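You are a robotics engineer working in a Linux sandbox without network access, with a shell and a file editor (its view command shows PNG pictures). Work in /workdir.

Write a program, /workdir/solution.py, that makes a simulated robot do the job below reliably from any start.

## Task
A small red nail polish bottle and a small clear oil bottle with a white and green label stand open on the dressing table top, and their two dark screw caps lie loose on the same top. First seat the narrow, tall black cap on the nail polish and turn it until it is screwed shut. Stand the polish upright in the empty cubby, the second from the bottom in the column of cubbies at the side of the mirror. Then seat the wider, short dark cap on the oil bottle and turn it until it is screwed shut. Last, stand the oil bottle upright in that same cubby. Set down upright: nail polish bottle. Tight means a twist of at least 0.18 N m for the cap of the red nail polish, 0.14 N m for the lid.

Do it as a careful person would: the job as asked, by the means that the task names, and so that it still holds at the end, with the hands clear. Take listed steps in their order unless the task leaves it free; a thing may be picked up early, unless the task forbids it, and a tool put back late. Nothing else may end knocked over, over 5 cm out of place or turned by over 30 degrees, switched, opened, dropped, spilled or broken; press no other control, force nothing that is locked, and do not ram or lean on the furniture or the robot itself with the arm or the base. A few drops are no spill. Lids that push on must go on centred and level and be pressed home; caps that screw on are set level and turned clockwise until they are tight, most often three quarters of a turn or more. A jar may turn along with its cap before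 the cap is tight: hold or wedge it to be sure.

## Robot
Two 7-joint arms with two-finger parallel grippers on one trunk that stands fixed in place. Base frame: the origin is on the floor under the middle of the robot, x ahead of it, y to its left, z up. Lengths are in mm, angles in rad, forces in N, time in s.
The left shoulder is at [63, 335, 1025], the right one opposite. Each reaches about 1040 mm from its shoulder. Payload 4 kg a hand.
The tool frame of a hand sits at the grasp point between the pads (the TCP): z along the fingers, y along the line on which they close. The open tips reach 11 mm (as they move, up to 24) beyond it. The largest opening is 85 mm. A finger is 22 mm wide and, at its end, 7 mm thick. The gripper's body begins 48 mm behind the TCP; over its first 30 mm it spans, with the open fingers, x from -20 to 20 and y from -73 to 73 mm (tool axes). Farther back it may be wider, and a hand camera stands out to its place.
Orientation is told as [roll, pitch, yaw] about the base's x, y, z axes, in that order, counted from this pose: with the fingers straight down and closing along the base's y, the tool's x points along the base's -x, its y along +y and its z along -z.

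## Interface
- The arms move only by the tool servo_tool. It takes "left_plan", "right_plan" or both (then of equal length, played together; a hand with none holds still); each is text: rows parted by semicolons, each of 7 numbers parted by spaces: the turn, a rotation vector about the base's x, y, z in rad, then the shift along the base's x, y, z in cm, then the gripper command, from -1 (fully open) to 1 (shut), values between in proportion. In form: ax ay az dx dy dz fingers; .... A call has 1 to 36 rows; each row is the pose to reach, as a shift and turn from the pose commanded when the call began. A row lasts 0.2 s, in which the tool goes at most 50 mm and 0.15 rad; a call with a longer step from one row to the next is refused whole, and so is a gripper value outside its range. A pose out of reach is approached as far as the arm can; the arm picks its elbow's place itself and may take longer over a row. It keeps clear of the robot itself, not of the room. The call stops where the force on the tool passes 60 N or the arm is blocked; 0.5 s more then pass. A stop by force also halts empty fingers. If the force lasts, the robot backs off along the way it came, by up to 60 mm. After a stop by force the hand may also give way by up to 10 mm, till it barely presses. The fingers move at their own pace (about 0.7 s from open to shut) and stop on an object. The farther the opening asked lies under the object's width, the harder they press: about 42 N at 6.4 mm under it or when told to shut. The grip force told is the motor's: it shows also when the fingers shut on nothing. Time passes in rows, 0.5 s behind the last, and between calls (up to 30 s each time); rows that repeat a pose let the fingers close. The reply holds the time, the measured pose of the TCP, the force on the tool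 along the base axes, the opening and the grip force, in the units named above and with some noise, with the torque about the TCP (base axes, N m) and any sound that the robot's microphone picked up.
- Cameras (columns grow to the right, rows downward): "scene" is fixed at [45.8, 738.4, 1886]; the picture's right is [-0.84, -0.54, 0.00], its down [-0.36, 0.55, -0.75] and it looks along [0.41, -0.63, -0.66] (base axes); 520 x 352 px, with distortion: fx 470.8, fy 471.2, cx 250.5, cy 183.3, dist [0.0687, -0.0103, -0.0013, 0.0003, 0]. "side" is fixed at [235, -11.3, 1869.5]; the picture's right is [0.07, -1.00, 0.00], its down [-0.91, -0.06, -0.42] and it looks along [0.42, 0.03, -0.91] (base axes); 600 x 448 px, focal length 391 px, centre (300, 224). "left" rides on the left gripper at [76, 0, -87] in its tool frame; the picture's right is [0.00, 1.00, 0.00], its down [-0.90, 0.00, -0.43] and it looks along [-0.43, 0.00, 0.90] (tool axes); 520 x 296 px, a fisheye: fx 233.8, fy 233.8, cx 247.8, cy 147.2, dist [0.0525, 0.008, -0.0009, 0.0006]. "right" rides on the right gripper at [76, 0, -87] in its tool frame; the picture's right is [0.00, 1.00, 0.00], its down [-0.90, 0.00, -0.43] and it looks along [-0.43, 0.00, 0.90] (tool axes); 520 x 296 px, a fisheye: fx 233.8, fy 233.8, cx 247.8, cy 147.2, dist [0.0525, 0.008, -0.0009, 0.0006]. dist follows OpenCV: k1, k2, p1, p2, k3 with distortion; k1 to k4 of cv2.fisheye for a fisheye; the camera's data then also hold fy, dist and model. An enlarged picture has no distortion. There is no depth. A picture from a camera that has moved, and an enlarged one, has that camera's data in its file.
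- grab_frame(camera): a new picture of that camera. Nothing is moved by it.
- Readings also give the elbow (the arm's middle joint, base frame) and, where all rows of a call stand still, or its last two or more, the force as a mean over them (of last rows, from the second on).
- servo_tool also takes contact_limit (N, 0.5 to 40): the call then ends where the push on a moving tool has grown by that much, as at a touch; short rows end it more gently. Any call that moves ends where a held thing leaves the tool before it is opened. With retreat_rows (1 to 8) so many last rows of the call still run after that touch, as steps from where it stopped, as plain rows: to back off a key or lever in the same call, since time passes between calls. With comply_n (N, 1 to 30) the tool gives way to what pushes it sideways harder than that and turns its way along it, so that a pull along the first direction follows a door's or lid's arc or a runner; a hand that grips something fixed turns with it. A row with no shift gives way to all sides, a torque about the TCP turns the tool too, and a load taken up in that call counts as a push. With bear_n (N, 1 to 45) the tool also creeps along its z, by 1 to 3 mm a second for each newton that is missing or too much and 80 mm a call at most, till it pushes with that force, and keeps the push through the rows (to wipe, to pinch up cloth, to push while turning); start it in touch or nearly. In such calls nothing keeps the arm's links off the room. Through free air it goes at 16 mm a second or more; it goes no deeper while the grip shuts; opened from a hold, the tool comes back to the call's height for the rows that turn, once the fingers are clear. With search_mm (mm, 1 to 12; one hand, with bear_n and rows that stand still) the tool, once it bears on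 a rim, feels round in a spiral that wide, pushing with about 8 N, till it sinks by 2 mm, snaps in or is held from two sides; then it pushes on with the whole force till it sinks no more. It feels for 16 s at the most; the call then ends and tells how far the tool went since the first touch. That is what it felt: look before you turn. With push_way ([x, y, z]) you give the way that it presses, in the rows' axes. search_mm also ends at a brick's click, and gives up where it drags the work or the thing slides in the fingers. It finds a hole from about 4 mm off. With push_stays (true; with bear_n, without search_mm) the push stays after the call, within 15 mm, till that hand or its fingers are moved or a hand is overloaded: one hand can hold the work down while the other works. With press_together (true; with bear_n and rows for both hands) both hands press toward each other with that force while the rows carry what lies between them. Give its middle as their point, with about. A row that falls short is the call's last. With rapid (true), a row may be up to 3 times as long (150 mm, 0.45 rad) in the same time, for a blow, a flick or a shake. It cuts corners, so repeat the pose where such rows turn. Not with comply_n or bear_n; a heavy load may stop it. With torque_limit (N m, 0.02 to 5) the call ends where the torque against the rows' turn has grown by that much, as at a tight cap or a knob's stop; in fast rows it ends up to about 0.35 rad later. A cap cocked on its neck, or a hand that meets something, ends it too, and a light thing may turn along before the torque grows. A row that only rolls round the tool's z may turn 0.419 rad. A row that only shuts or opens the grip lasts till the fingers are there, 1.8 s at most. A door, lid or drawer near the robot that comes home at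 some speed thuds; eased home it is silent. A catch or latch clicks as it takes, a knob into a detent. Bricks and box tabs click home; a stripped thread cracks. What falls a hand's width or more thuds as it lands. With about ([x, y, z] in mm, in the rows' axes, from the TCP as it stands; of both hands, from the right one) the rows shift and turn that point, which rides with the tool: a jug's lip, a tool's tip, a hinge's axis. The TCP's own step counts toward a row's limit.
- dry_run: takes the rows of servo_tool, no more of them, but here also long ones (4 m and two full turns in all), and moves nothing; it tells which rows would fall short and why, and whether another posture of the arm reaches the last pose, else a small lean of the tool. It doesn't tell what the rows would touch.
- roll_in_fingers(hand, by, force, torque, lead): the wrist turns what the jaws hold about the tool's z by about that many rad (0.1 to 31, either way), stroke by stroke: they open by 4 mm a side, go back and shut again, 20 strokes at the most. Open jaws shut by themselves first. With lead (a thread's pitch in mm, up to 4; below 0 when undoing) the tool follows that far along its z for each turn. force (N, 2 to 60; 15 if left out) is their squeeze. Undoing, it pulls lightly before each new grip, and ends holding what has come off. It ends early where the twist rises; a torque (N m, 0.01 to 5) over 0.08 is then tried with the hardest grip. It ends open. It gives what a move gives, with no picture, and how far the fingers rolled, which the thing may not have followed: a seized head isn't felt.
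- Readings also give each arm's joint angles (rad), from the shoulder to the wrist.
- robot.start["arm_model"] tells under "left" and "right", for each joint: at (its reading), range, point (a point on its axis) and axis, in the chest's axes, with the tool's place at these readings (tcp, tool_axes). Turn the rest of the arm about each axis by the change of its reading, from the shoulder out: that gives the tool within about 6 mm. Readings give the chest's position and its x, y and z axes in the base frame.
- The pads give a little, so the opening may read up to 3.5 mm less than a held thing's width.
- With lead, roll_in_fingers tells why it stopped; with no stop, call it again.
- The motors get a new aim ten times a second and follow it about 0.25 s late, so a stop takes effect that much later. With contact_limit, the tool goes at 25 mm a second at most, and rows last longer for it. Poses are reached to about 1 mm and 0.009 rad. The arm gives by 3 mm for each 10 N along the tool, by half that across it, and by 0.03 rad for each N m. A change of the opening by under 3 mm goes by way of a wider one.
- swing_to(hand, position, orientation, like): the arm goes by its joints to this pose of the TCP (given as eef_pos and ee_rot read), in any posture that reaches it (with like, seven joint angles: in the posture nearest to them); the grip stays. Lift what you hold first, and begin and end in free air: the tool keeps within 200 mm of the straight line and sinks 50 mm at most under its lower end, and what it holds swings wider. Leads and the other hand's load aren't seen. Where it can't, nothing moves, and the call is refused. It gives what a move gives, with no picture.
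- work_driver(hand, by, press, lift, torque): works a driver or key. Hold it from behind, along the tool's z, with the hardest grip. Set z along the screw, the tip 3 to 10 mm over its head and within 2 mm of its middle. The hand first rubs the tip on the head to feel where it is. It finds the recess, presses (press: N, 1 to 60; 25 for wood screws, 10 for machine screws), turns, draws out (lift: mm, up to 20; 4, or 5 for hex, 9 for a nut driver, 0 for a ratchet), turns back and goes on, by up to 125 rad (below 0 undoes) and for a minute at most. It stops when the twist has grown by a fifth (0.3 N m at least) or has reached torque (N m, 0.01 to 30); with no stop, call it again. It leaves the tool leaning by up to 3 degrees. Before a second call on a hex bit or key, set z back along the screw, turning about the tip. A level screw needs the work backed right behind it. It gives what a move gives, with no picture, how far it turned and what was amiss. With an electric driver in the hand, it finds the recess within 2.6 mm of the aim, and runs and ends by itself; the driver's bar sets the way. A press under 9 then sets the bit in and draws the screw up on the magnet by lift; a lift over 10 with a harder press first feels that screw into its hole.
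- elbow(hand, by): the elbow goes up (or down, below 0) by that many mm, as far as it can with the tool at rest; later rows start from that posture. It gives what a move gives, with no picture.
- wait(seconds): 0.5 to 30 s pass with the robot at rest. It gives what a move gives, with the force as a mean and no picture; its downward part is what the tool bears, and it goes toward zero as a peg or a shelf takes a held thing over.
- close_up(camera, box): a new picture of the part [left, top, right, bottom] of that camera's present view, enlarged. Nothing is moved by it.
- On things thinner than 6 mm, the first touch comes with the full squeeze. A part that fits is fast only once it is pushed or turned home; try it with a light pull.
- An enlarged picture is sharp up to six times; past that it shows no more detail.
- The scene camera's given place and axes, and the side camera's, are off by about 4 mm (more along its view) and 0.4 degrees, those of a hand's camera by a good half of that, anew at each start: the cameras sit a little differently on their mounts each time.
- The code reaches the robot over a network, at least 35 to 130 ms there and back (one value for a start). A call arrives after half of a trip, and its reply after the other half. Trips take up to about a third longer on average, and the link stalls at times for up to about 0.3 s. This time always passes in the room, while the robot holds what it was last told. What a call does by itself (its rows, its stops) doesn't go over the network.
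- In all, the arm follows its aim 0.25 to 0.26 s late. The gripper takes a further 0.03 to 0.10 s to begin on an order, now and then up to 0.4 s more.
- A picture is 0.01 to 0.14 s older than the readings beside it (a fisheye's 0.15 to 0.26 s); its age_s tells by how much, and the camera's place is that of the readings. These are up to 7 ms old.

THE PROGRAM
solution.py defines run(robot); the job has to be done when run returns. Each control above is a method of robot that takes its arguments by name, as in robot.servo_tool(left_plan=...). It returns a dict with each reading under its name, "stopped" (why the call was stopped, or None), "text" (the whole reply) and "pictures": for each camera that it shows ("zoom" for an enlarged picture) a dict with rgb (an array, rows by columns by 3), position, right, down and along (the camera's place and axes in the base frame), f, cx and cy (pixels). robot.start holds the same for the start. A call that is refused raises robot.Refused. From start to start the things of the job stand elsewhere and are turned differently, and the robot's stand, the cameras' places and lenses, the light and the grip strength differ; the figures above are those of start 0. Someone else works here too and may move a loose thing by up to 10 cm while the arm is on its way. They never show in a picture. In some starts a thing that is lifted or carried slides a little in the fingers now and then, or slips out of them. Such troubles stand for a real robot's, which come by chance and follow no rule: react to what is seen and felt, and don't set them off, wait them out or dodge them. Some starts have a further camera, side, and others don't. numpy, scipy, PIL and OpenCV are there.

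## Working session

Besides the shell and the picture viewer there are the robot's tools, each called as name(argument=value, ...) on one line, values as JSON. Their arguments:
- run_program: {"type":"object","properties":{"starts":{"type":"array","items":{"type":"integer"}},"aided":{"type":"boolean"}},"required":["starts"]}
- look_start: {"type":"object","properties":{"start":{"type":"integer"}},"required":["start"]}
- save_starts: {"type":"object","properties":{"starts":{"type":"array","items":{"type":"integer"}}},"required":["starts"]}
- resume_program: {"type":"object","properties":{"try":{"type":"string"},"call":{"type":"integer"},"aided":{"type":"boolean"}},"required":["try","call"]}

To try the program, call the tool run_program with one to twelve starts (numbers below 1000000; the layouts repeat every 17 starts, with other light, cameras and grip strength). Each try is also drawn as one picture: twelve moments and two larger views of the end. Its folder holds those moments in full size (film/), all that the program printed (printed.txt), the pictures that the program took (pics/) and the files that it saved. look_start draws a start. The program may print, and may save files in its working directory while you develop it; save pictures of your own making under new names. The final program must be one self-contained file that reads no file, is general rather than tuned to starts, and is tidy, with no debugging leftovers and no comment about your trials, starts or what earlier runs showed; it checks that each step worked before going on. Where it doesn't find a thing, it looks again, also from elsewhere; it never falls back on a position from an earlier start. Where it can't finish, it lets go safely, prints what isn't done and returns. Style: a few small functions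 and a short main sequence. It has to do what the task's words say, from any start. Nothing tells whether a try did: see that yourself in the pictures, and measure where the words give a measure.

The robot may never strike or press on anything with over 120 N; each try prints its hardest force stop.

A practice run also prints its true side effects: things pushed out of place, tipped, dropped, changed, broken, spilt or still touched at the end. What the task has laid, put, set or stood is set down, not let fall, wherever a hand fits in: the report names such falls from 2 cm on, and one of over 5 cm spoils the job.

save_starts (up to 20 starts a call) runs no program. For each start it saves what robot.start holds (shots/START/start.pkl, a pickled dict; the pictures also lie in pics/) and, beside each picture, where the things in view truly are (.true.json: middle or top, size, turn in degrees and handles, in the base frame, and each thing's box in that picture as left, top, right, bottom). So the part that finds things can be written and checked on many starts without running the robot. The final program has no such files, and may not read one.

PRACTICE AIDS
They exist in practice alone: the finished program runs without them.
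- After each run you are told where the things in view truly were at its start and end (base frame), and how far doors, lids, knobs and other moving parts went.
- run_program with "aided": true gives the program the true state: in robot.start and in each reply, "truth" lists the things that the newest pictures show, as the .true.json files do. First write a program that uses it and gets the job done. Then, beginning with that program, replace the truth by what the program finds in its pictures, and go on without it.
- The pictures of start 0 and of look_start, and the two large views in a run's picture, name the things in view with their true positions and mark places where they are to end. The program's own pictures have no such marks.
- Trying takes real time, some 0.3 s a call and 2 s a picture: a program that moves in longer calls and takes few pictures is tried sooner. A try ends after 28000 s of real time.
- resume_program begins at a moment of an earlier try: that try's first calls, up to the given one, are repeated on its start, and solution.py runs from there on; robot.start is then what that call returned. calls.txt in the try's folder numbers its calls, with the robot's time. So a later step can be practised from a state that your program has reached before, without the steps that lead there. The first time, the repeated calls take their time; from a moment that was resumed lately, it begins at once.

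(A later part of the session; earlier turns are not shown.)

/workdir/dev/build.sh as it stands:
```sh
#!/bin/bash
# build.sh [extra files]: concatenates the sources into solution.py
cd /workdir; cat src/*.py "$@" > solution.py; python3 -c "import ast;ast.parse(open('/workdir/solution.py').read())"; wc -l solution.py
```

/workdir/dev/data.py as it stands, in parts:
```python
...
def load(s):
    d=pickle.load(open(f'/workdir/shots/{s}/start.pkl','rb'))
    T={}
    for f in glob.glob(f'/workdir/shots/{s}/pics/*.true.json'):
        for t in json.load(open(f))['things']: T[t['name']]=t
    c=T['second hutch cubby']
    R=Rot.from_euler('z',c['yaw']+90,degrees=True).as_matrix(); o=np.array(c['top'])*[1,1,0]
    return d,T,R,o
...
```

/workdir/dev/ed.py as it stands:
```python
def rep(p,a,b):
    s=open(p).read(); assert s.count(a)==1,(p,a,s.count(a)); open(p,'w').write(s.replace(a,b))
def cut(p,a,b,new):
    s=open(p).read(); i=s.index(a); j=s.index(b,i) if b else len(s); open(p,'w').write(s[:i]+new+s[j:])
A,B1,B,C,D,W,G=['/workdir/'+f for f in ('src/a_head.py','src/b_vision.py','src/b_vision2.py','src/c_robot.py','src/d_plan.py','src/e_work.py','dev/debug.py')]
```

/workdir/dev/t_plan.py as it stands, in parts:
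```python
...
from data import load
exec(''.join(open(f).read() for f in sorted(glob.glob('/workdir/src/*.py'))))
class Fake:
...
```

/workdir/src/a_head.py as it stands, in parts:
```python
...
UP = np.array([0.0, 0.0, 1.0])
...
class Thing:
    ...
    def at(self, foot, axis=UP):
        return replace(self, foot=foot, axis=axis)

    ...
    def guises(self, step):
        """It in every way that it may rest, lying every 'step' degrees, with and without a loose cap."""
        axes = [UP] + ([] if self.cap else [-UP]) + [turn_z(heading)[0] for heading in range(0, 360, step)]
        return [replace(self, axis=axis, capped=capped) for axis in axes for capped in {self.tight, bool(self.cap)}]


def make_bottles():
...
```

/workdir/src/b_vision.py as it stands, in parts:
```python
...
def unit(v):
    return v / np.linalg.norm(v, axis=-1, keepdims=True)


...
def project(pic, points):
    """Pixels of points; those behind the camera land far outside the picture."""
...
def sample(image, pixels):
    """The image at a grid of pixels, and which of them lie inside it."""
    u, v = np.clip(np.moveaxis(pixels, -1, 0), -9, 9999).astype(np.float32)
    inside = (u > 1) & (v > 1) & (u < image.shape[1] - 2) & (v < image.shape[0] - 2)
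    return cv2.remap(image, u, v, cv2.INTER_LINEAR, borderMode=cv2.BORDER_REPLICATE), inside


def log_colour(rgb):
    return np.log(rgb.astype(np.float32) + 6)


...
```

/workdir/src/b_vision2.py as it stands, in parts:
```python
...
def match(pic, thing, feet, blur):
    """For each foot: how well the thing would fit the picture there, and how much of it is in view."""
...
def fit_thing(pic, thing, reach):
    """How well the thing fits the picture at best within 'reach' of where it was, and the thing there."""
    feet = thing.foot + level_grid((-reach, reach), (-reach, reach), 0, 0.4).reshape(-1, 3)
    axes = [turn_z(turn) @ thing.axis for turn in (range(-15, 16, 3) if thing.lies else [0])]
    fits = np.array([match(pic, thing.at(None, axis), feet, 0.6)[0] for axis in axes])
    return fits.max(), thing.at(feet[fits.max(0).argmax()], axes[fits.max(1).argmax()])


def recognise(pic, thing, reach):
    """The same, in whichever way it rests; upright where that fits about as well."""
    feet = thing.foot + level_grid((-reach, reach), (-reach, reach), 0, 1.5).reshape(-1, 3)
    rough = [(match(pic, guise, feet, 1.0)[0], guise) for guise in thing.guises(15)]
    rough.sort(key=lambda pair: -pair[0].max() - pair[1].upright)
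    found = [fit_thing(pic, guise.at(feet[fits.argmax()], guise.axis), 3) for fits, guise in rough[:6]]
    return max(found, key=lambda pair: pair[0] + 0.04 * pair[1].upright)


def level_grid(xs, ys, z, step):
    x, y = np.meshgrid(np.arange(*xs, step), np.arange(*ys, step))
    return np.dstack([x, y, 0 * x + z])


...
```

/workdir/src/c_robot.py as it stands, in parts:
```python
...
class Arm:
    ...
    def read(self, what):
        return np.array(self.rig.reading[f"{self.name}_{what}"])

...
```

```bash
cd /workdir; cat runs/021_start11/log.txt | cut -c1-200; ls runs | tail -30
```

```text
#13 28s r33 likely nail polish [-319.0, 298.0, 750.0] 0.778
#15 33s r39 look0 right nail polish 0.850 [-318.1, 295.6, 750.0] moved [0.9, -2.4] err [2.56, -3.06] 769.000 0  REC
#15 33s r42 likely oil bottle [-319.0, 88.0, 750.0] 0.586
#17 38s r49 look1 right oil bottle 0.726 [-318.4, 87.0, 750.0] moved [0.6, -1.0] err [2.54, -3.65] 790.000 0  REC
#17 38s r50 likely tall cap [-298.0, 244.0, 750.0] 0.729
#19 44s r56 look2 right tall cap 0.824 [-297.4, 241.7, 750.0] moved [0.6, -2.3]  REC
#19 44s r59 likely short cap [-289.0, 1.0, 750.0] 0.657
#21 49s r65 look3 right short cap 0.708 [-289.9, 0.8, 750.0] moved [-0.9, -0.2]  REC
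#21 49s r76 carry short cap <right [-290.    1.] h105 d25 b1> <right [-284.    2.] h-60 d115 b1>
#25 70s r91 look4 right short cap 0.738 [-293.1, 6.8, 750.0] moved [-3.2, 6.0] err [-0.22, 1.46] 759.000 0  
#28 73s r94 look5 right short cap 0.668 [-293.1, 5.6, 750.0] moved [0.0, -1.2] err [-0.22, 0.26] 759.000 0  
#33 92s r116 touch False 5.022 23.6
#34 95s r120 touch True -3.178 23.6
#39 101s r128 look6 right short cap 0.847 [-284.5, -0.1, 750.0] moved [-0.5, -2.1] err [2.4, -3.37] 762.000 90 axis [0.54, -0.84, 0.0]  REC
#39 101s r132 carry short cap <right [-284.   -0.] h-237 d115 b-1> <right [-179.   37.] h-60 d25 b-1>
#47 124s r155 look7 right short cap 0.871 [-288.5, 7.1, 750.0] moved [-4.0, 7.2] err [-1.6, 3.83] 762.000 90 axis [0.5, -0.87, 0.0]  
#48 126s r157    off right [2.01, -1.37, 0.46]
#51 128s r160 look8 right short cap 0.845 [-288.5, 6.7, 750.0] moved [0.0, -0.4] err [-1.6, 3.43] 762.000 90 axis [0.5, -0.87, 0.0]  
#52 132s r163    off right [-1.24, 1.73, -0.18]
#57 149s r182 touch False 43.571 23.6
#58 156s r190 touch False 18.571 23.6
#59 162s r195 touch True 4.671 23.6
#60 163s r196 touch True 4.671 23.6
#65 169s r204 look9 right short cap 0.846 [-175.4, 31.2, 750.0] moved [3.6, -5.8] err [0.18, -0.86] 759.000 180  REC
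#65 169s r210 carry tall cap <left [-297.  242.] h45 d25 b1> <left [-284.  212.] h-240 d115 b1>
#76 204s r236 look10 left tall cap 0.791 [-301.8, 244.9, 750.0] moved [-4.4, 3.2] err [-1.55, -0.54] 764.000 0  
#79 207s r238 look11 left tall cap 0.803 [-301.8, 244.9, 750.0] moved [0.0, 0.0] err [-1.55, -0.54] 764.000 0  
#84 224s r252 touch False 6.368 17.3
#85 227s r255 touch True -3.232 17.3
#90 233s r261 look12 left tall cap 0.693 [-287.5, 208.0, 750.0] moved [-3.5, -4.0] err [0.12, -3.29] 758.000 99 axis [-0.45, 0.89, 0.0]  REC
#90 233s r262 carry tall cap <right [-288.  208.] h-63 d115 b1> <right [-284.  212.] h0 d25 b1>
#97 252s r275 look13 right tall cap 0.786 [-285.1, 207.6, 750.0] moved [2.4, -0.4] err [2.52, -3.69] 758.000 99 axis [-0.5, 0.87, 0.0]  
#100 256s r278 look14 right tall cap 0.739 [-284.7, 207.6, 750.0] moved [0.4, 0.0] err [2.92, -3.69] 758.000 99 axis [-0.5, 0.87, 0.0]  
#105 273s r290 touch False 6.848 17.2
#106 275s r292 touch True 6.548 17.2
#111 284s r300 look15 right tall cap 0.823 [-270.3, 212.6, 750.0] moved [13.7, 0.6] err [1.31, 0.48] 764.000 180 axis [0.0, 0.0, -1.0]  REC
#125 313s r325 likely nail polish [-316.0, 298.0, 750.0] 0.792
#127 317s r330 look16 right nail polish 0.836 [-314.7, 297.8, 750.0] moved [1.3, -0.2] err [1.98, 1.7] 769.000 0  REC
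#127 317s r332 likely oil bottle [-316.0, 88.0, 750.0] 0.590
#129 322s r337 look17 right oil bottle 0.759 [-315.8, 88.6, 750.0] moved [0.2, 0.6] err [2.22, 0.5] 790.000 0  REC
#129 322s r365 likely tall cap [-268.0, 211.0, 750.0] 0.810
#131 354s r382 look18 right tall cap 0.893 [-265.6, 210.1, 750.0] moved [2.4, -0.9] axis [0.0, 0.0, -1.0]  REC
#131 354s r416 likely short cap [-172.0, 28.0, 750.0] 0.824
#133 385s r433 look19 right short cap 0.802 [-169.6, 28.6, 750.0] moved [2.4, 0.6]  REC
#138 399s r444 look20 right short cap 0.812 [-175.3, 30.4, 750.0] moved [-5.7, 1.8] err [-2.35, 1.64] 759.000 180  REC
#145 416s r456 look21 left tall cap 0.730 [-270.1, 209.3, 750.0] moved [-4.5, -0.8] err [-2.03, -0.01] 764.000 180 axis [0.0, 0.0, -1.0]  REC
#145 416s r457 carry short cap <left [-175.   30.] h-90 d25 b1> <left [-179.   37.] h-180 d115 b1>
#150 431s r466 look22 left short cap 0.835 [-172.5, 30.4, 750.0] moved [2.8, 0.0] err [0.45, 1.64] 759.000 180 axis [0.0, 0.0, -1.0]  
#153 434s r468 look23 left short cap 0.832 [-172.1, 30.4, 750.0] moved [0.4, 0.0] err [0.85, 1.64] 759.000 180 axis [0.0, 0.0, -1.0]  
#158 452s r481 touch False 4.422 23.6
#159 455s r483 touch True -3.178 23.6
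#164 460s r490 look24 left short cap 0.904 [-175.1, 37.5, 750.0] moved [3.9, 0.5] err [1.69, -1.33] 762.000 90 axis [1.0, -0.0, 0.0]  REC
#164 460s r490 carry short cap <right [-175.   38.] h0 d80 b1> <right [-179.   37.] h-90 d80 b1>
#171 479s r502 look25 right short cap 0.659 [-174.3, 38.7, 750.0] moved [0.8, 1.2] err [2.49, -0.13] 762.000 90 axis [1.0, -0.0, 0.0]  
#174 482s r505 look26 right short cap 0.684 [-174.7, 39.5, 750.0] moved [-0.4, 0.8] err [2.09, 0.67] 762.000 90 axis [1.0, -0.0, 0.0]  
#175 486s r507    off right [1.1, 0.31, -2.05]
#180 500s r518 touch False 4.648 23.3
#181 502s r520 touch True 0.948 23.3
#186 508s r526 look27 right short cap 0.622 [-179.9, 38.7, 750.0] moved [-0.9, 1.7] err [-0.14, -2.18] 762.000 90 axis [0.0, -1.0, 0.0]  REC
#186 508s r526 carry short cap <right [-180.   39.] h-90 d115 b1> <right [-179.   37.] h90 d25 b1>
#192 517s r533 look28 right short cap 0.834 [-179.5, 36.7, 750.0] moved [0.4, -2.0] err [0.26, -4.18] 762.000 90 axis [0.05, -1.0, 0.0]  
#193 519s r535    off right [-0.55, 2.16, 0.26]
#196 521s r537 look29 right short cap 0.836 [-179.1, 38.3, 750.0] moved [0.4, 1.6] err [0.66, -2.58] 762.000 90 axis [0.05, -1.0, 0.0]  
#201 540s r553 touch False 10.871 23.6
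#202 544s r558 touch True 3.971 23.6
#203 546s r560 touch True 3.671 23.6
#208 551s r566 look30 right short cap 0.783 [-177.3, 42.8, 750.0] moved [1.7, 5.8] err [0.46, 1.96] 759.000 0  REC
#208 551s r566 carry tall cap <right [-270.  209.] h0 d25 b-1> <right [-284.  212.] h-180 d115 b-1>
#216 568s r576 look31 right tall cap 0.804 [-266.9, 209.7, 750.0] moved [3.2, 0.4] err [1.17, 0.39] 764.000 180 axis [0.0, 0.0, -1.0]  
#219 571s r578 look32 right tall cap 0.813 [-266.5, 210.5, 750.0] moved [0.4, 0.8] err [1.57, 1.19] 764.000 180 axis [0.0, 0.0, -1.0]  
#220 573s r580    off right [-2.51, 1.12, 0.35]
#225 590s r592 touch False 5.968 17.2
#226 594s r595 touch True -3.132 17.2
#231 599s r600 look33 right tall cap 0.759 [-291.7, 214.9, 750.0] moved [-7.7, 2.9] err [-4.72, 0.28] 758.000 99 axis [0.99, -0.1, 0.0]  REC
#231 599s r601 carry tall cap <left [-292.  215.] h-6 d80 b1> <left [-284.  212.] h-60 d80 b1>
#237 614s r611 look34 left tall cap 0.721 [-288.5, 215.7, 750.0] moved [3.2, 0.8] err [-1.52, 1.08] 758.000 99 axis [1.0, -0.05, 0.0]  
#240 617s r614 look35 left tall cap 0.672 [-288.9, 215.3, 750.0] moved [-0.4, -0.4] err [-1.92, 0.68] 758.000 99 axis [1.0, -0.05, 0.0]  
#245 633s r626 touch False 6.172 17.4
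#246 636s r628 touch True -1.828 17.4
#251 642s r634 look36 left tall cap 0.747 [-282.0, 211.8, 750.0] moved [2.0, -0.2] err [0.05, 1.26] 758.000 99 axis [0.45, -0.89, 0.0]  REC
#251 642s r634 carry tall cap <right [-282.  212.] h-63 d115 b1> <right [-284.  212.] h0 d25 b1>
#258 656s r643 look37 right tall cap 0.686 [-280.0, 207.0, 750.0] moved [2.0, -4.8] err [2.05, -3.54] 758.000 99 axis [0.5, -0.87, 0.0]  
#261 659s r646 look38 right tall cap 0.617 [-278.8, 205.8, 750.0] moved [1.2, -1.2] err [3.25, -4.74] 758.000 99 axis [0.45, -0.89, 0.0]  
#266 676s r657 touch False 6.648 11.8
#267 677s r658 touch True 6.548 11.8
#272 687s r665 look39 right tall cap 0.776 [-275.6, 212.6, 750.0] moved [8.4, 0.6] err [1.42, 0.14] 764.000 0  REC
#272 687s r665 end
017_start1
017_start2
017_start3
017_start4
017_start6
017_start7
017_start8
018_start10
018_start11
018_start12
018_start13
018_start14
018_start5
018_start8
018_start9
019_start102
019_start103
019_start104
019_start105
019_start106
019_start107
019_start108
019_start109
019_start110
019_start111
019_start15
019_start16
020_start108
021_start11
021_start14
```

```bash
cd /workdir; cat > dev/raw.py <<'E'
import sys,pickle,cv2,numpy as np
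ims=[]
for a in sys.argv[1:]:
    d,ks=a.split(':')
    for k in ks.split(','):
        P,old,seen,fit,T=pickle.load(open(f'/workdir/runs/{d}/look{int(k):02d}.pkl','rb'))
        im=cv2.resize(P['rgb'],(300,300),interpolation=cv2.INTER_AREA)
        im=(255*(im/255.)**0.6).astype(np.uint8)
        cv2.putText(im,f'{k} {fit:.2f} {T[0][1] if T else ""}',(2,14),0,.5,(255,255,0)); ims.append(im)
ims+=[0*ims[0]]*(-len(ims)%5)
cv2.imwrite('/tmp/m.png',np.vstack([np.hstack(ims[i:i+5]) for i in range(0,len(ims),5)])[...,::-1])
E
python3 dev/raw.py 021_start11:3,4,5,30,9,19,20,22,23,6,7,8,24,25,26,27,28,29,15,18
```

```text
(no output)
```

View /tmp/m.png

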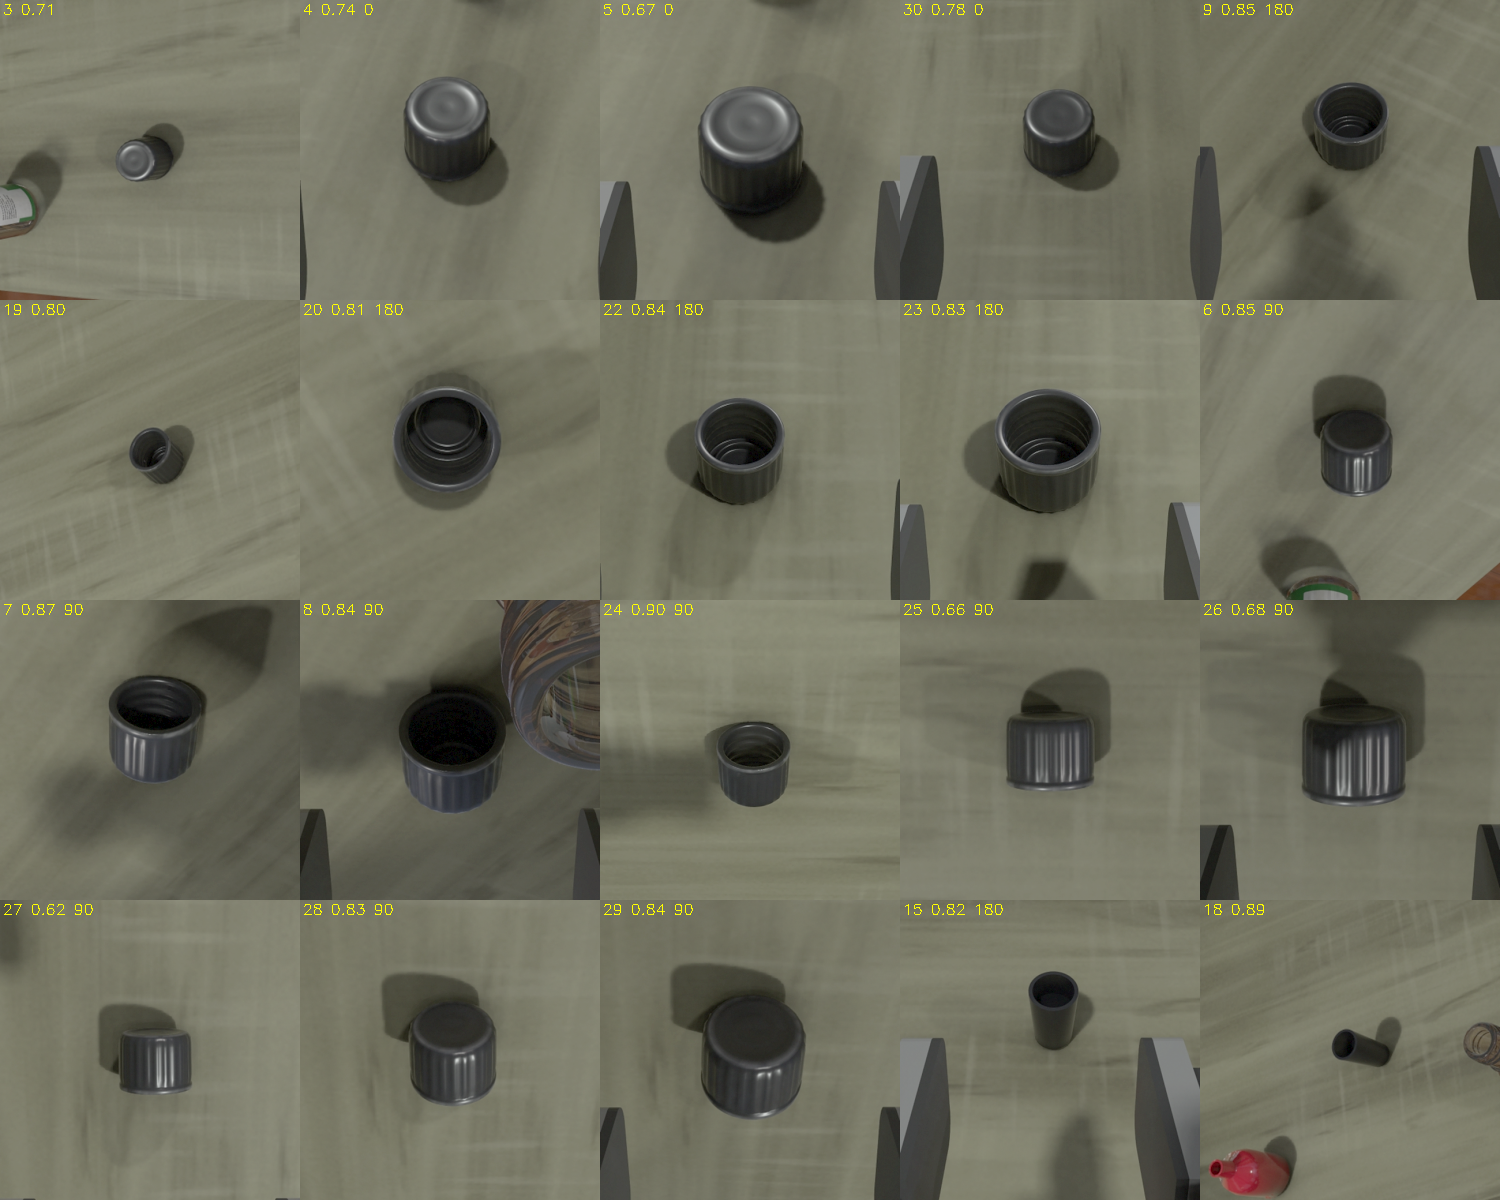

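```bash
cd /workdir; cat > dev/lk.py <<'E'
import sys,time,glob,pickle,os
exec(''.join(open(f).read() for f in sorted(glob.glob('/workdir/src/*.py'))))
def mk(d):
    if not isinstance(d,dict): return None
    b=make_bottles(); t={x.name:x for x in b+[x.cap for x in b]}[d['name']]
    return replace(t,**{k:d[k] for k in ('foot','axis','capped','tight') if k in d})
E
python3 - <<'E'
import pickle,glob
for d in ('017_start1','018_start5','019_start102','021_start14'):
    f=sorted(glob.glob(f'runs/{d}/look*.pkl'))[3]
    try:
        x=pickle.load(open(f,'rb')); print(d,len(x),[type(v) for v in x], x[1] if isinstance(x[1],dict) else '', x[2])
    except Exception as e: print(d,e)
E
```

```text
017_start1 7 [<class 'dict'>, <class 'str'>, <class 'list'>, <class 'numpy.ndarray'>, <class 'numpy.ndarray'>, <class 'numpy.float64'>, <class 'list'>]  [(0, 11.8), (16, 11.6), (18, 10)]
018_start5 5 [<class 'dict'>, <class 'dict'>, <class 'dict'>, <class 'numpy.float64'>, <class 'list'>] {'name': 'short cap', 'profile': [(0, 11.8), (16, 11.6), (18, 10)], 'tint': (-4, 0, 1.5), 'least_fit': 0.42, 'grip_height': 0.0, 'seat': 0.0, 'foot': array([-289.,    1.,  750.]), 'axis': array([0., 0., 1.]), 'lost_at': None} {'name': 'short cap', 'profile': [(0, 11.8), (16, 11.6), (18, 10)], 'tint': (-4, 0, 1.5), 'least_fit': 0.42, 'grip_height': 0.0, 'seat': 0.0, 'foot': array([-290.2,    2.2,  750. ]), 'axis': array([0., 0., 1.]), 'lost_at': None}
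019_start102 5 [<class 'dict'>, <class 'dict'>, <class 'dict'>, <class 'numpy.float64'>, <class 'list'>] {'name': 'short cap', 'profile': [(0, 11.8), (16, 11.6), (18, 10)], 'tint': (-4, 0, 1.5), 'least_fit': 0.42, 'grip_height': 0.0, 'seat': 0.0, 'foot': array([-286.,    1.,  750.]), 'axis': array([0., 0., 1.]), 'lost_at': None} {'name': 'short cap', 'profile': [(0, 11.8), (16, 11.6), (18, 10)], 'tint': (-4, 0, 1.5), 'least_fit': 0.42, 'grip_height': 0.0, 'seat': 0.0, 'foot': array([-289.6,    3.8,  750. ]), 'axis': array([0., 0., 1.]), 'lost_at': None}
021_start14 5 [<class 'dict'>, <class 'dict'>, <class 'dict'>, <class 'numpy.float64'>, <class 'list'>] {'name': 'short cap', 'foot': array([-289.,    4.,  750.]), 'axis': array([0., 0., 1.]), 'capped': False, 'tight': False, 'lost_at': None} {'name': 'short cap', 'foot': array([-288.1,    0.8,  750. ]), 'axis': array([0., 0., 1.]), 'capped': False, 'tight': False, 'lost_at': None}
```

```bash
cd /workdir; cat > dev/hollow.py <<'E'
import sys; sys.path.insert(0,'/workdir/dev')
from lk import *
def feats(pic,t):
    rays=pic['position']-t.foot-t.middle
    axis=t.axis*np.sign(rays@t.axis); cos=unit(rays)@axis
    a=np.arange(36)*np.pi/18
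    R=t.width/2
    pts=np.stack([np.cos(a),np.sin(a),0*a],1)[None]*(np.arange(1,12)[:,None,None]/12*R)+UP*t.height/2
    pts=t.foot+t.middle+Rot.align_vectors(axis,UP)[0].apply(pts.reshape(-1,3)).reshape(pts.shape)
    g=log_colour(pic['rgb']).mean(2)
    v=sample(g,project(pic,pts))[0]
    return cos,np.median(v[9:11])-np.percentile(v[:8],20), np.median(g)-np.percentile(v[:8],20), np.percentile(v[:8],80)-np.percentile(v[:8],20)
out=[]
for f in sorted(glob.glob('/workdir/runs/01[89]_*/look*.pkl')+glob.glob('/workdir/runs/02*/look*.pkl')):
    pic,old,seen,fit,T=pickle.load(open(f,'rb'))
    if seen['name']!=sys.argv[1] or fit<.42: continue
    t=mk(seen); r=feats(pic,t)
    if '021' in f: print(f[14:],T[0][1] if T else '',np.round(r,2))
    else: out.append((*r,f[14:]))
X=np.array([o[:4] for o in out]); print(len(X)); print(np.percentile(X,[0,5,50,95,100],axis=0).round(2))
for k in (1,2): print([(o[4],round(float(o[k]),2)) for o in sorted(out,key=lambda o:-o[k])[:6]])
E
python3 dev/hollow.py 'short cap'
```

```text
021_start11/look03.pkl  [0.87 0.13 0.54 0.22]
021_start11/look04.pkl 0 [0.81 0.09 0.42 0.26]
021_start11/look05.pkl 0 [ 0.81 -0.08  0.34  0.19]
021_start11/look06.pkl 90 [0.67 0.5  1.7  0.1 ]
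021_start11/look07.pkl 90 [0.64 0.37 1.52 0.52]
021_start11/look08.pkl 90 [0.79 0.54 1.98 0.13]
021_start11/look09.pkl 180 [0.82 0.8  1.78 0.26]
021_start11/look19.pkl  [0.76 0.91 1.97 0.41]
021_start11/look20.pkl 180 [0.96 0.87 1.82 0.49]
021_start11/look22.pkl 180 [0.82 1.15 1.97 0.39]
021_start11/look23.pkl 180 [0.8  1.11 1.87 0.32]
021_start11/look24.pkl 90 [0.68 0.56 1.84 0.6 ]
021_start11/look25.pkl 90 [0.16 0.19 1.4  0.34]
021_start11/look26.pkl 90 [0.26 0.49 1.66 0.26]
021_start11/look27.pkl 90 [0.17 0.35 1.01 0.27]
021_start11/look28.pkl 90 [0.66 0.36 1.38 0.08]
021_start11/look29.pkl 90 [0.79 0.3  1.36 0.08]
021_start11/look30.pkl 0 [0.81 0.24 0.68 0.11]
021_start14/look03.pkl 0 [ 0.82 -0.02  0.29  0.29]
021_start14/look04.pkl 0 [0.82 0.18 0.59 0.12]
021_start14/look05.pkl 0 [0.8  0.21 0.58 0.11]
021_start14/look06.pkl 90 [0.67 0.46 1.98 0.1 ]
021_start14/look07.pkl 90 [0.66 0.56 1.1  0.57]
021_start14/look08.pkl 90 [0.79 0.55 1.49 0.22]
021_start14/look09.pkl 180 [0.82 1.64 2.5  0.28]
118
[[ 0.02 -0.96 -0.72  0.03]
 [ 0.72 -0.57 -0.12  0.04]
 [ 0.9   0.21  0.56  0.24]
 [ 0.95  0.67  1.17  0.67]
 [ 0.96  1.21  1.58  2.19]]
[('018_start13/look23.pkl', 1.21), ('018_start9/look23.pkl', 1.09), ('019_start110/look26.pkl', 1.02), ('019_start107/look23.pkl', 0.97), ('018_start8/look26.pkl', 0.94), ('019_start111/look23.pkl', 0.72)]
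[('019_start15/look39.pkl', 1.58), ('019_start15/look40.pkl', 1.55), ('018_start13/look23.pkl', 1.54), ('019_start15/look41.pkl', 1.51), ('019_start111/look23.pkl', 1.18), ('018_start8/look26.pkl', 1.18)]
```

```bash
cd /workdir; cat > dev/raw.py <<'E'
import sys,pickle,cv2,numpy as np
ims=[]
for a in sys.argv[1:]:
    d,ks=a.split(':')
    for k in ks.split(','):
        P,old,seen,fit,T=pickle.load(open(f'/workdir/runs/{d}/look{int(k):02d}.pkl','rb'))
        im=cv2.resize(P['rgb'],(240,240),interpolation=cv2.INTER_AREA)
        im=(255*(im/255.)**0.6).astype(np.uint8)
        cv2.putText(im,f'{k} {fit:.2f} {T[0][1] if T else ""}',(2,14),0,.5,(255,255,0)); ims.append(im)
ims+=[0*ims[0]]*(-len(ims)%5)
cv2.imwrite('/tmp/m.png',np.vstack([np.hstack(ims[i:i+5]) for i in range(0,len(ims),5)])[...,::-1])
E
python3 dev/raw.py 018_start13:23 018_start9:23 019_start110:26 019_start107:23 018_start8:26 019_start111:23 019_start15:39,40,41 021_start14:9
```

```text
(no output)
```

View /tmp/m.png

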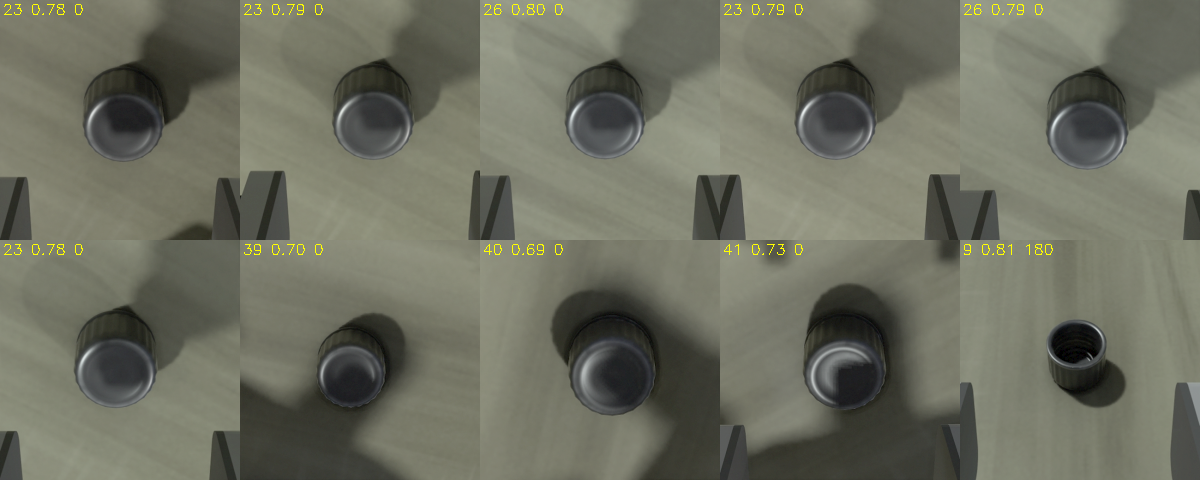

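```bash
cd /workdir; cat >> dev/hollow.py <<'E'
far=[o for o in out if o[0]<0.9]
X=np.array([o[:4] for o in far]); print(len(X)); print(np.percentile(X,[0,5,50,95,100],axis=0).round(2))
E
python3 dev/hollow.py 'short cap' | tail -6;  python3 dev/hollow.py 'tall cap'
```

```text
49
[[ 0.02 -0.96 -0.72  0.03]
 [ 0.45 -0.4  -0.01  0.03]
 [ 0.8   0.02  0.35  0.27]
 [ 0.9   0.48  0.89  0.37]
 [ 0.9   0.63  1.08  0.53]]
021_start11/look02.pkl  [0.69 0.69 1.07 0.11]
021_start11/look10.pkl 0 [0.83 0.92 1.11 0.07]
021_start11/look11.pkl 0 [0.8  0.94 1.07 0.06]
021_start11/look12.pkl 99 [0.66 0.27 1.38 0.21]
021_start11/look13.pkl 99 [0.65 0.38 2.38 0.42]
021_start11/look14.pkl 99 [0.78 0.65 2.51 0.21]
021_start11/look15.pkl 180 [0.81 1.06 2.2  0.26]
021_start11/look18.pkl  [0.7  0.92 2.23 0.48]
021_start11/look21.pkl 180 [0.94 0.86 1.95 0.36]
021_start11/look31.pkl 180 [0.82 1.14 2.21 0.28]
021_start11/look32.pkl 180 [0.81 1.03 2.19 0.28]
021_start11/look33.pkl 99 [0.64 0.79 2.15 0.55]
021_start11/look34.pkl 99 [0.15 0.45 1.2  0.53]
021_start11/look35.pkl 99 [0.28 0.33 1.22 0.58]
021_start11/look36.pkl 99 [0.16 0.27 1.2  0.39]
021_start11/look37.pkl 99 [0.64 0.65 2.01 0.37]
021_start11/look38.pkl 99 [0.78 1.02 2.11 0.47]
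021_start11/look39.pkl 0 [0.81 1.1  1.12 0.06]
021_start14/look02.pkl  [0.61 1.11 1.02 0.15]
104
[[ 0.53 -0.83 -0.35  0.05]
 [ 0.55 -0.18  0.3   0.05]
 [ 0.91  0.89  1.04  0.14]
 [ 0.99  1.76  1.7   0.98]
 [ 1.    1.85  1.77  1.39]]
[('019_start104/look19.pkl', 1.85), ('019_start15/look22.pkl', 1.83), ('018_start13/look13.pkl', 1.81), ('019_start16/look10.pkl', 1.8), ('018_start10/look16.pkl', 1.76), ('019_start109/look13.pkl', 1.76)]
[('019_start15/look22.pkl', 1.77), ('018_start10/look16.pkl', 1.74), ('019_start107/look10.pkl', 1.74), ('019_start104/look19.pkl', 1.74), ('019_start16/look10.pkl', 1.71), ('018_start13/look13.pkl', 1.71)]
36
[[0.53 0.15 0.62 0.05]
 [0.54 0.77 0.78 0.05]
 [0.61 1.05 1.05 0.11]
 [0.84 1.17 1.16 0.15]
 [0.89 1.18 1.18 0.28]]
```

```bash
cd /workdir; cat > /tmp/e.py <<'E'
import sys; sys.path.insert(0,'/workdir/dev')
from ed import *
cut(B,'def recognise(','def level_grid','''def looks_hollow(pic, cap):
    """Whether the upper end of a standing cap is as dark as a hole."""
    grey = log_colour(pic["rgb"]).mean(2)
    end = sample(grey, project(pic, cap.foot + level_grid((-5, 6), (-5, 6), cap.height, 1.0)))[0]
    return np.median(grey) - np.percentile(end, 20) > 1.5


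def recognise(pic, thing, reach):
    """How well the thing fits at best in whichever way it rests, and the thing so; as it was, if in doubt."""
    def score(pair):
        fit, seen = pair
        may_be_flipped = seen.lost_at is not None and not seen.cap and not seen.lies
        wrong_end = may_be_flipped and seen.upright == looks_hollow(pic, seen)
        return fit + 0.04 * (seen.axis @ thing.axis > 0.7) - 0.12 * wrong_end

    feet = thing.foot + level_grid((-reach, reach), (-reach, reach), 0, 1.5).reshape(-1, 3)
    rough = [(match(pic, guise, feet, 1.0)[0], guise) for guise in thing.guises(15)]
    rough.sort(key=lambda pair: pair[1].lies - pair[0].max())
    return max((fit_thing(pic, guise.at(feet[fits.argmax()], guise.axis), 3) for fits, guise in rough[:7]), key=score)


''')
E
python3 /tmp/e.py; cat > dev/t_rec.py <<'E'
import sys; sys.path.insert(0,'/workdir/dev')
from lk import *
for a in sys.argv[1:]:
    d,ks=a.split(':')
    for k in ks.split(','):
        pic,old,seen,fit,T=pickle.load(open(f'/workdir/runs/{d}/look{int(k):02d}.pkl','rb'))
        t=mk(old); t.lost_at=t.foot; t0=time.time()
        if abs(t.axis[2])>.5: t.axis=UP
        f,s=recognise(pic,t,16); print(d,k,t.name,T[0][1] if T else '',t.axis.round(1),'->',round(f,2),s.axis.round(1),round(time.time()-t0,1))
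E
OMP_NUM_THREADS=1 python3 dev/t_rec.py 021_start11:3,4,5,30,9,19,20,22,6,24,27,15,18,2,39,12 021_start14:9,3,6; tail -3 /tmp/r1.txt | cut -c1-100; grep -B2 FAILED /tmp/r1.txt | cut -c1-200
```

```text
021_start11 3 short cap  [0. 0. 1.] -> 0.71 [0. 0. 1.] 2.8
021_start11 4 short cap 0 [0. 0. 1.] -> 0.73 [0. 0. 1.] 2.9
021_start11 5 short cap 0 [0. 0. 1.] -> 0.67 [0. 0. 1.] 3.1
021_start11 30 short cap 0 [0. 0. 1.] -> 0.78 [0. 0. 1.] 2.9
021_start11 9 short cap 180 [0. 0. 1.] -> 0.86 [ 0.  0. -1.] 2.9
021_start11 19 short cap  [0. 0. 1.] -> 0.83 [ 0.  0. -1.] 2.6
021_start11 20 short cap 180 [0. 0. 1.] -> 0.82 [ 0.  0. -1.] 3.0
021_start11 22 short cap 180 [0. 0. 1.] -> 0.84 [ 0.  0. -1.] 2.8
021_start11 6 short cap 90 [ 0.5 -0.9  0. ] -> 0.84 [ 0.5 -0.8  0. ] 3.0
021_start11 24 short cap 90 [ 1. -0.  0.] -> 0.91 [1. 0. 0.] 3.0
021_start11 27 short cap 90 [ 0. -1.  0.] -> 0.62 [ 0. -1.  0.] 3.1
021_start11 15 tall cap 180 [0. 0. 1.] -> 0.82 [ 0.  0. -1.] 2.7
021_start11 18 tall cap  [0. 0. 1.] -> 0.89 [ 0.  0. -1.] 2.5
021_start11 2 tall cap  [0. 0. 1.] -> 0.83 [0. 0. 1.] 2.6
021_start11 39 tall cap 0 [0. 0. 1.] -> 0.79 [0. 0. 1.] 2.8
021_start11 12 tall cap 99 [-0.5  0.9  0. ] -> 0.7 [-0.5  0.9  0. ] 2.8
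021_start14 9 short cap 180 [0. 0. 1.] -> 0.75 [ 0.  0. -1.] 2.9
021_start14 3 short cap 0 [0. 0. 1.] -> 0.7 [0. 0. 1.] 2.7
021_start14 6 short cap 90 [ 0.5 -0.9  0. ] -> 0.76 [ 0.5 -0.8  0. ] 3.0
     nail r[-200   99]h90d25b-1>r[-319  107]h75d25b-1 lift30 s1.0 | HOLD r[-319  105]h30d10b-1 s1.0 
     HOLD r[-302  296]h60d22b-1 s1.0 off0 s1.0 take h15 s1.0 lift184 | oil  r[-302  296]h90d25b-1>r[
case 12 [[-148.0, 55.0], [-299.0, 241.0], [-201.0, 300.0], [-289.0, 1.0]]
     oil  r[-139  234]h60d25b-1>r[-214  177]h75d25b-1 lift30 s1.0 | HOLD r[-215  177]h30d22b-1 s1.0 off0 s1.0 take h-60 s1.0 lift184 | oil  r[-215  177]h45d25b-1>r[-17 -15]h0d25b-1 lift30 s1.0 t6
case 5 [[-166.0, 130.0], [-299.0, 241.0], [-218.0, 15.0], [-289.0, 1.0]]
     FAILED no carry t64
--
     oil  l[-141   31]h30d25b-1>l[-214    2]h45d25b-1 lift30 s1.0 | HOLD r[-215    0]h105d22b-1 s1.0 off0 s1.0 take h-15 s1.0 lift110 | oil  r[-215    0]h30d25b-1>r[-17 -15]h0d25b-1 lift30 s1.0 t7
case 9 [[-95.0, 146.0], [-295.0, 257.0], [-170.0, 158.0], [-289.0, 1.0]]
     FAILED no carry t67
```

```bash
cd /workdir; pkill -f t_rand; dev/build.sh dev/debug.py; cat dev/rep.py
```

```text
1308 solution.py
import sys,glob,re,os
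for d in sorted(glob.glob(f'/workdir/runs/{sys.argv[1]}_start*'),key=lambda d:int(d.split('start')[-1])):
    L=open(d+'/log.txt').read().splitlines(); s=int(d.split('start')[-1])
    fits={}
    for l in L:
        m=re.search(r'look\d+ \w+ (\w+ \w+) ([\d.-]+)',l)
        if m: fits.setdefault(m[1],[]).append(float(m[2]))
    tw=[float(L[i-1].split()[4]) for i,l in enumerate(L) if 'done screw' in l and 'twist' in L[i-1]]
    seats=[re.search(r'seat ([\d.]+) \[(.*?)\]',l) for l in L if ' seat ' in l]
    print(s,f'(L{s%17})',L[-1].split()[:3],'twist',tw,'minfit',[f'{min(v):.2f}' for k,v in sorted(fits.items())],'seat',[m[2] for m in seats],'carries',sum(' carry ' in l for l in L),'off',sum('   off' in l for l in L),'strokes',sum(' stroke ' in l for l in L))
    for l in L:
        if 'FAILED' in l or 'stopped:' in l or 'refused' in l: print('     ',l[:210])
```

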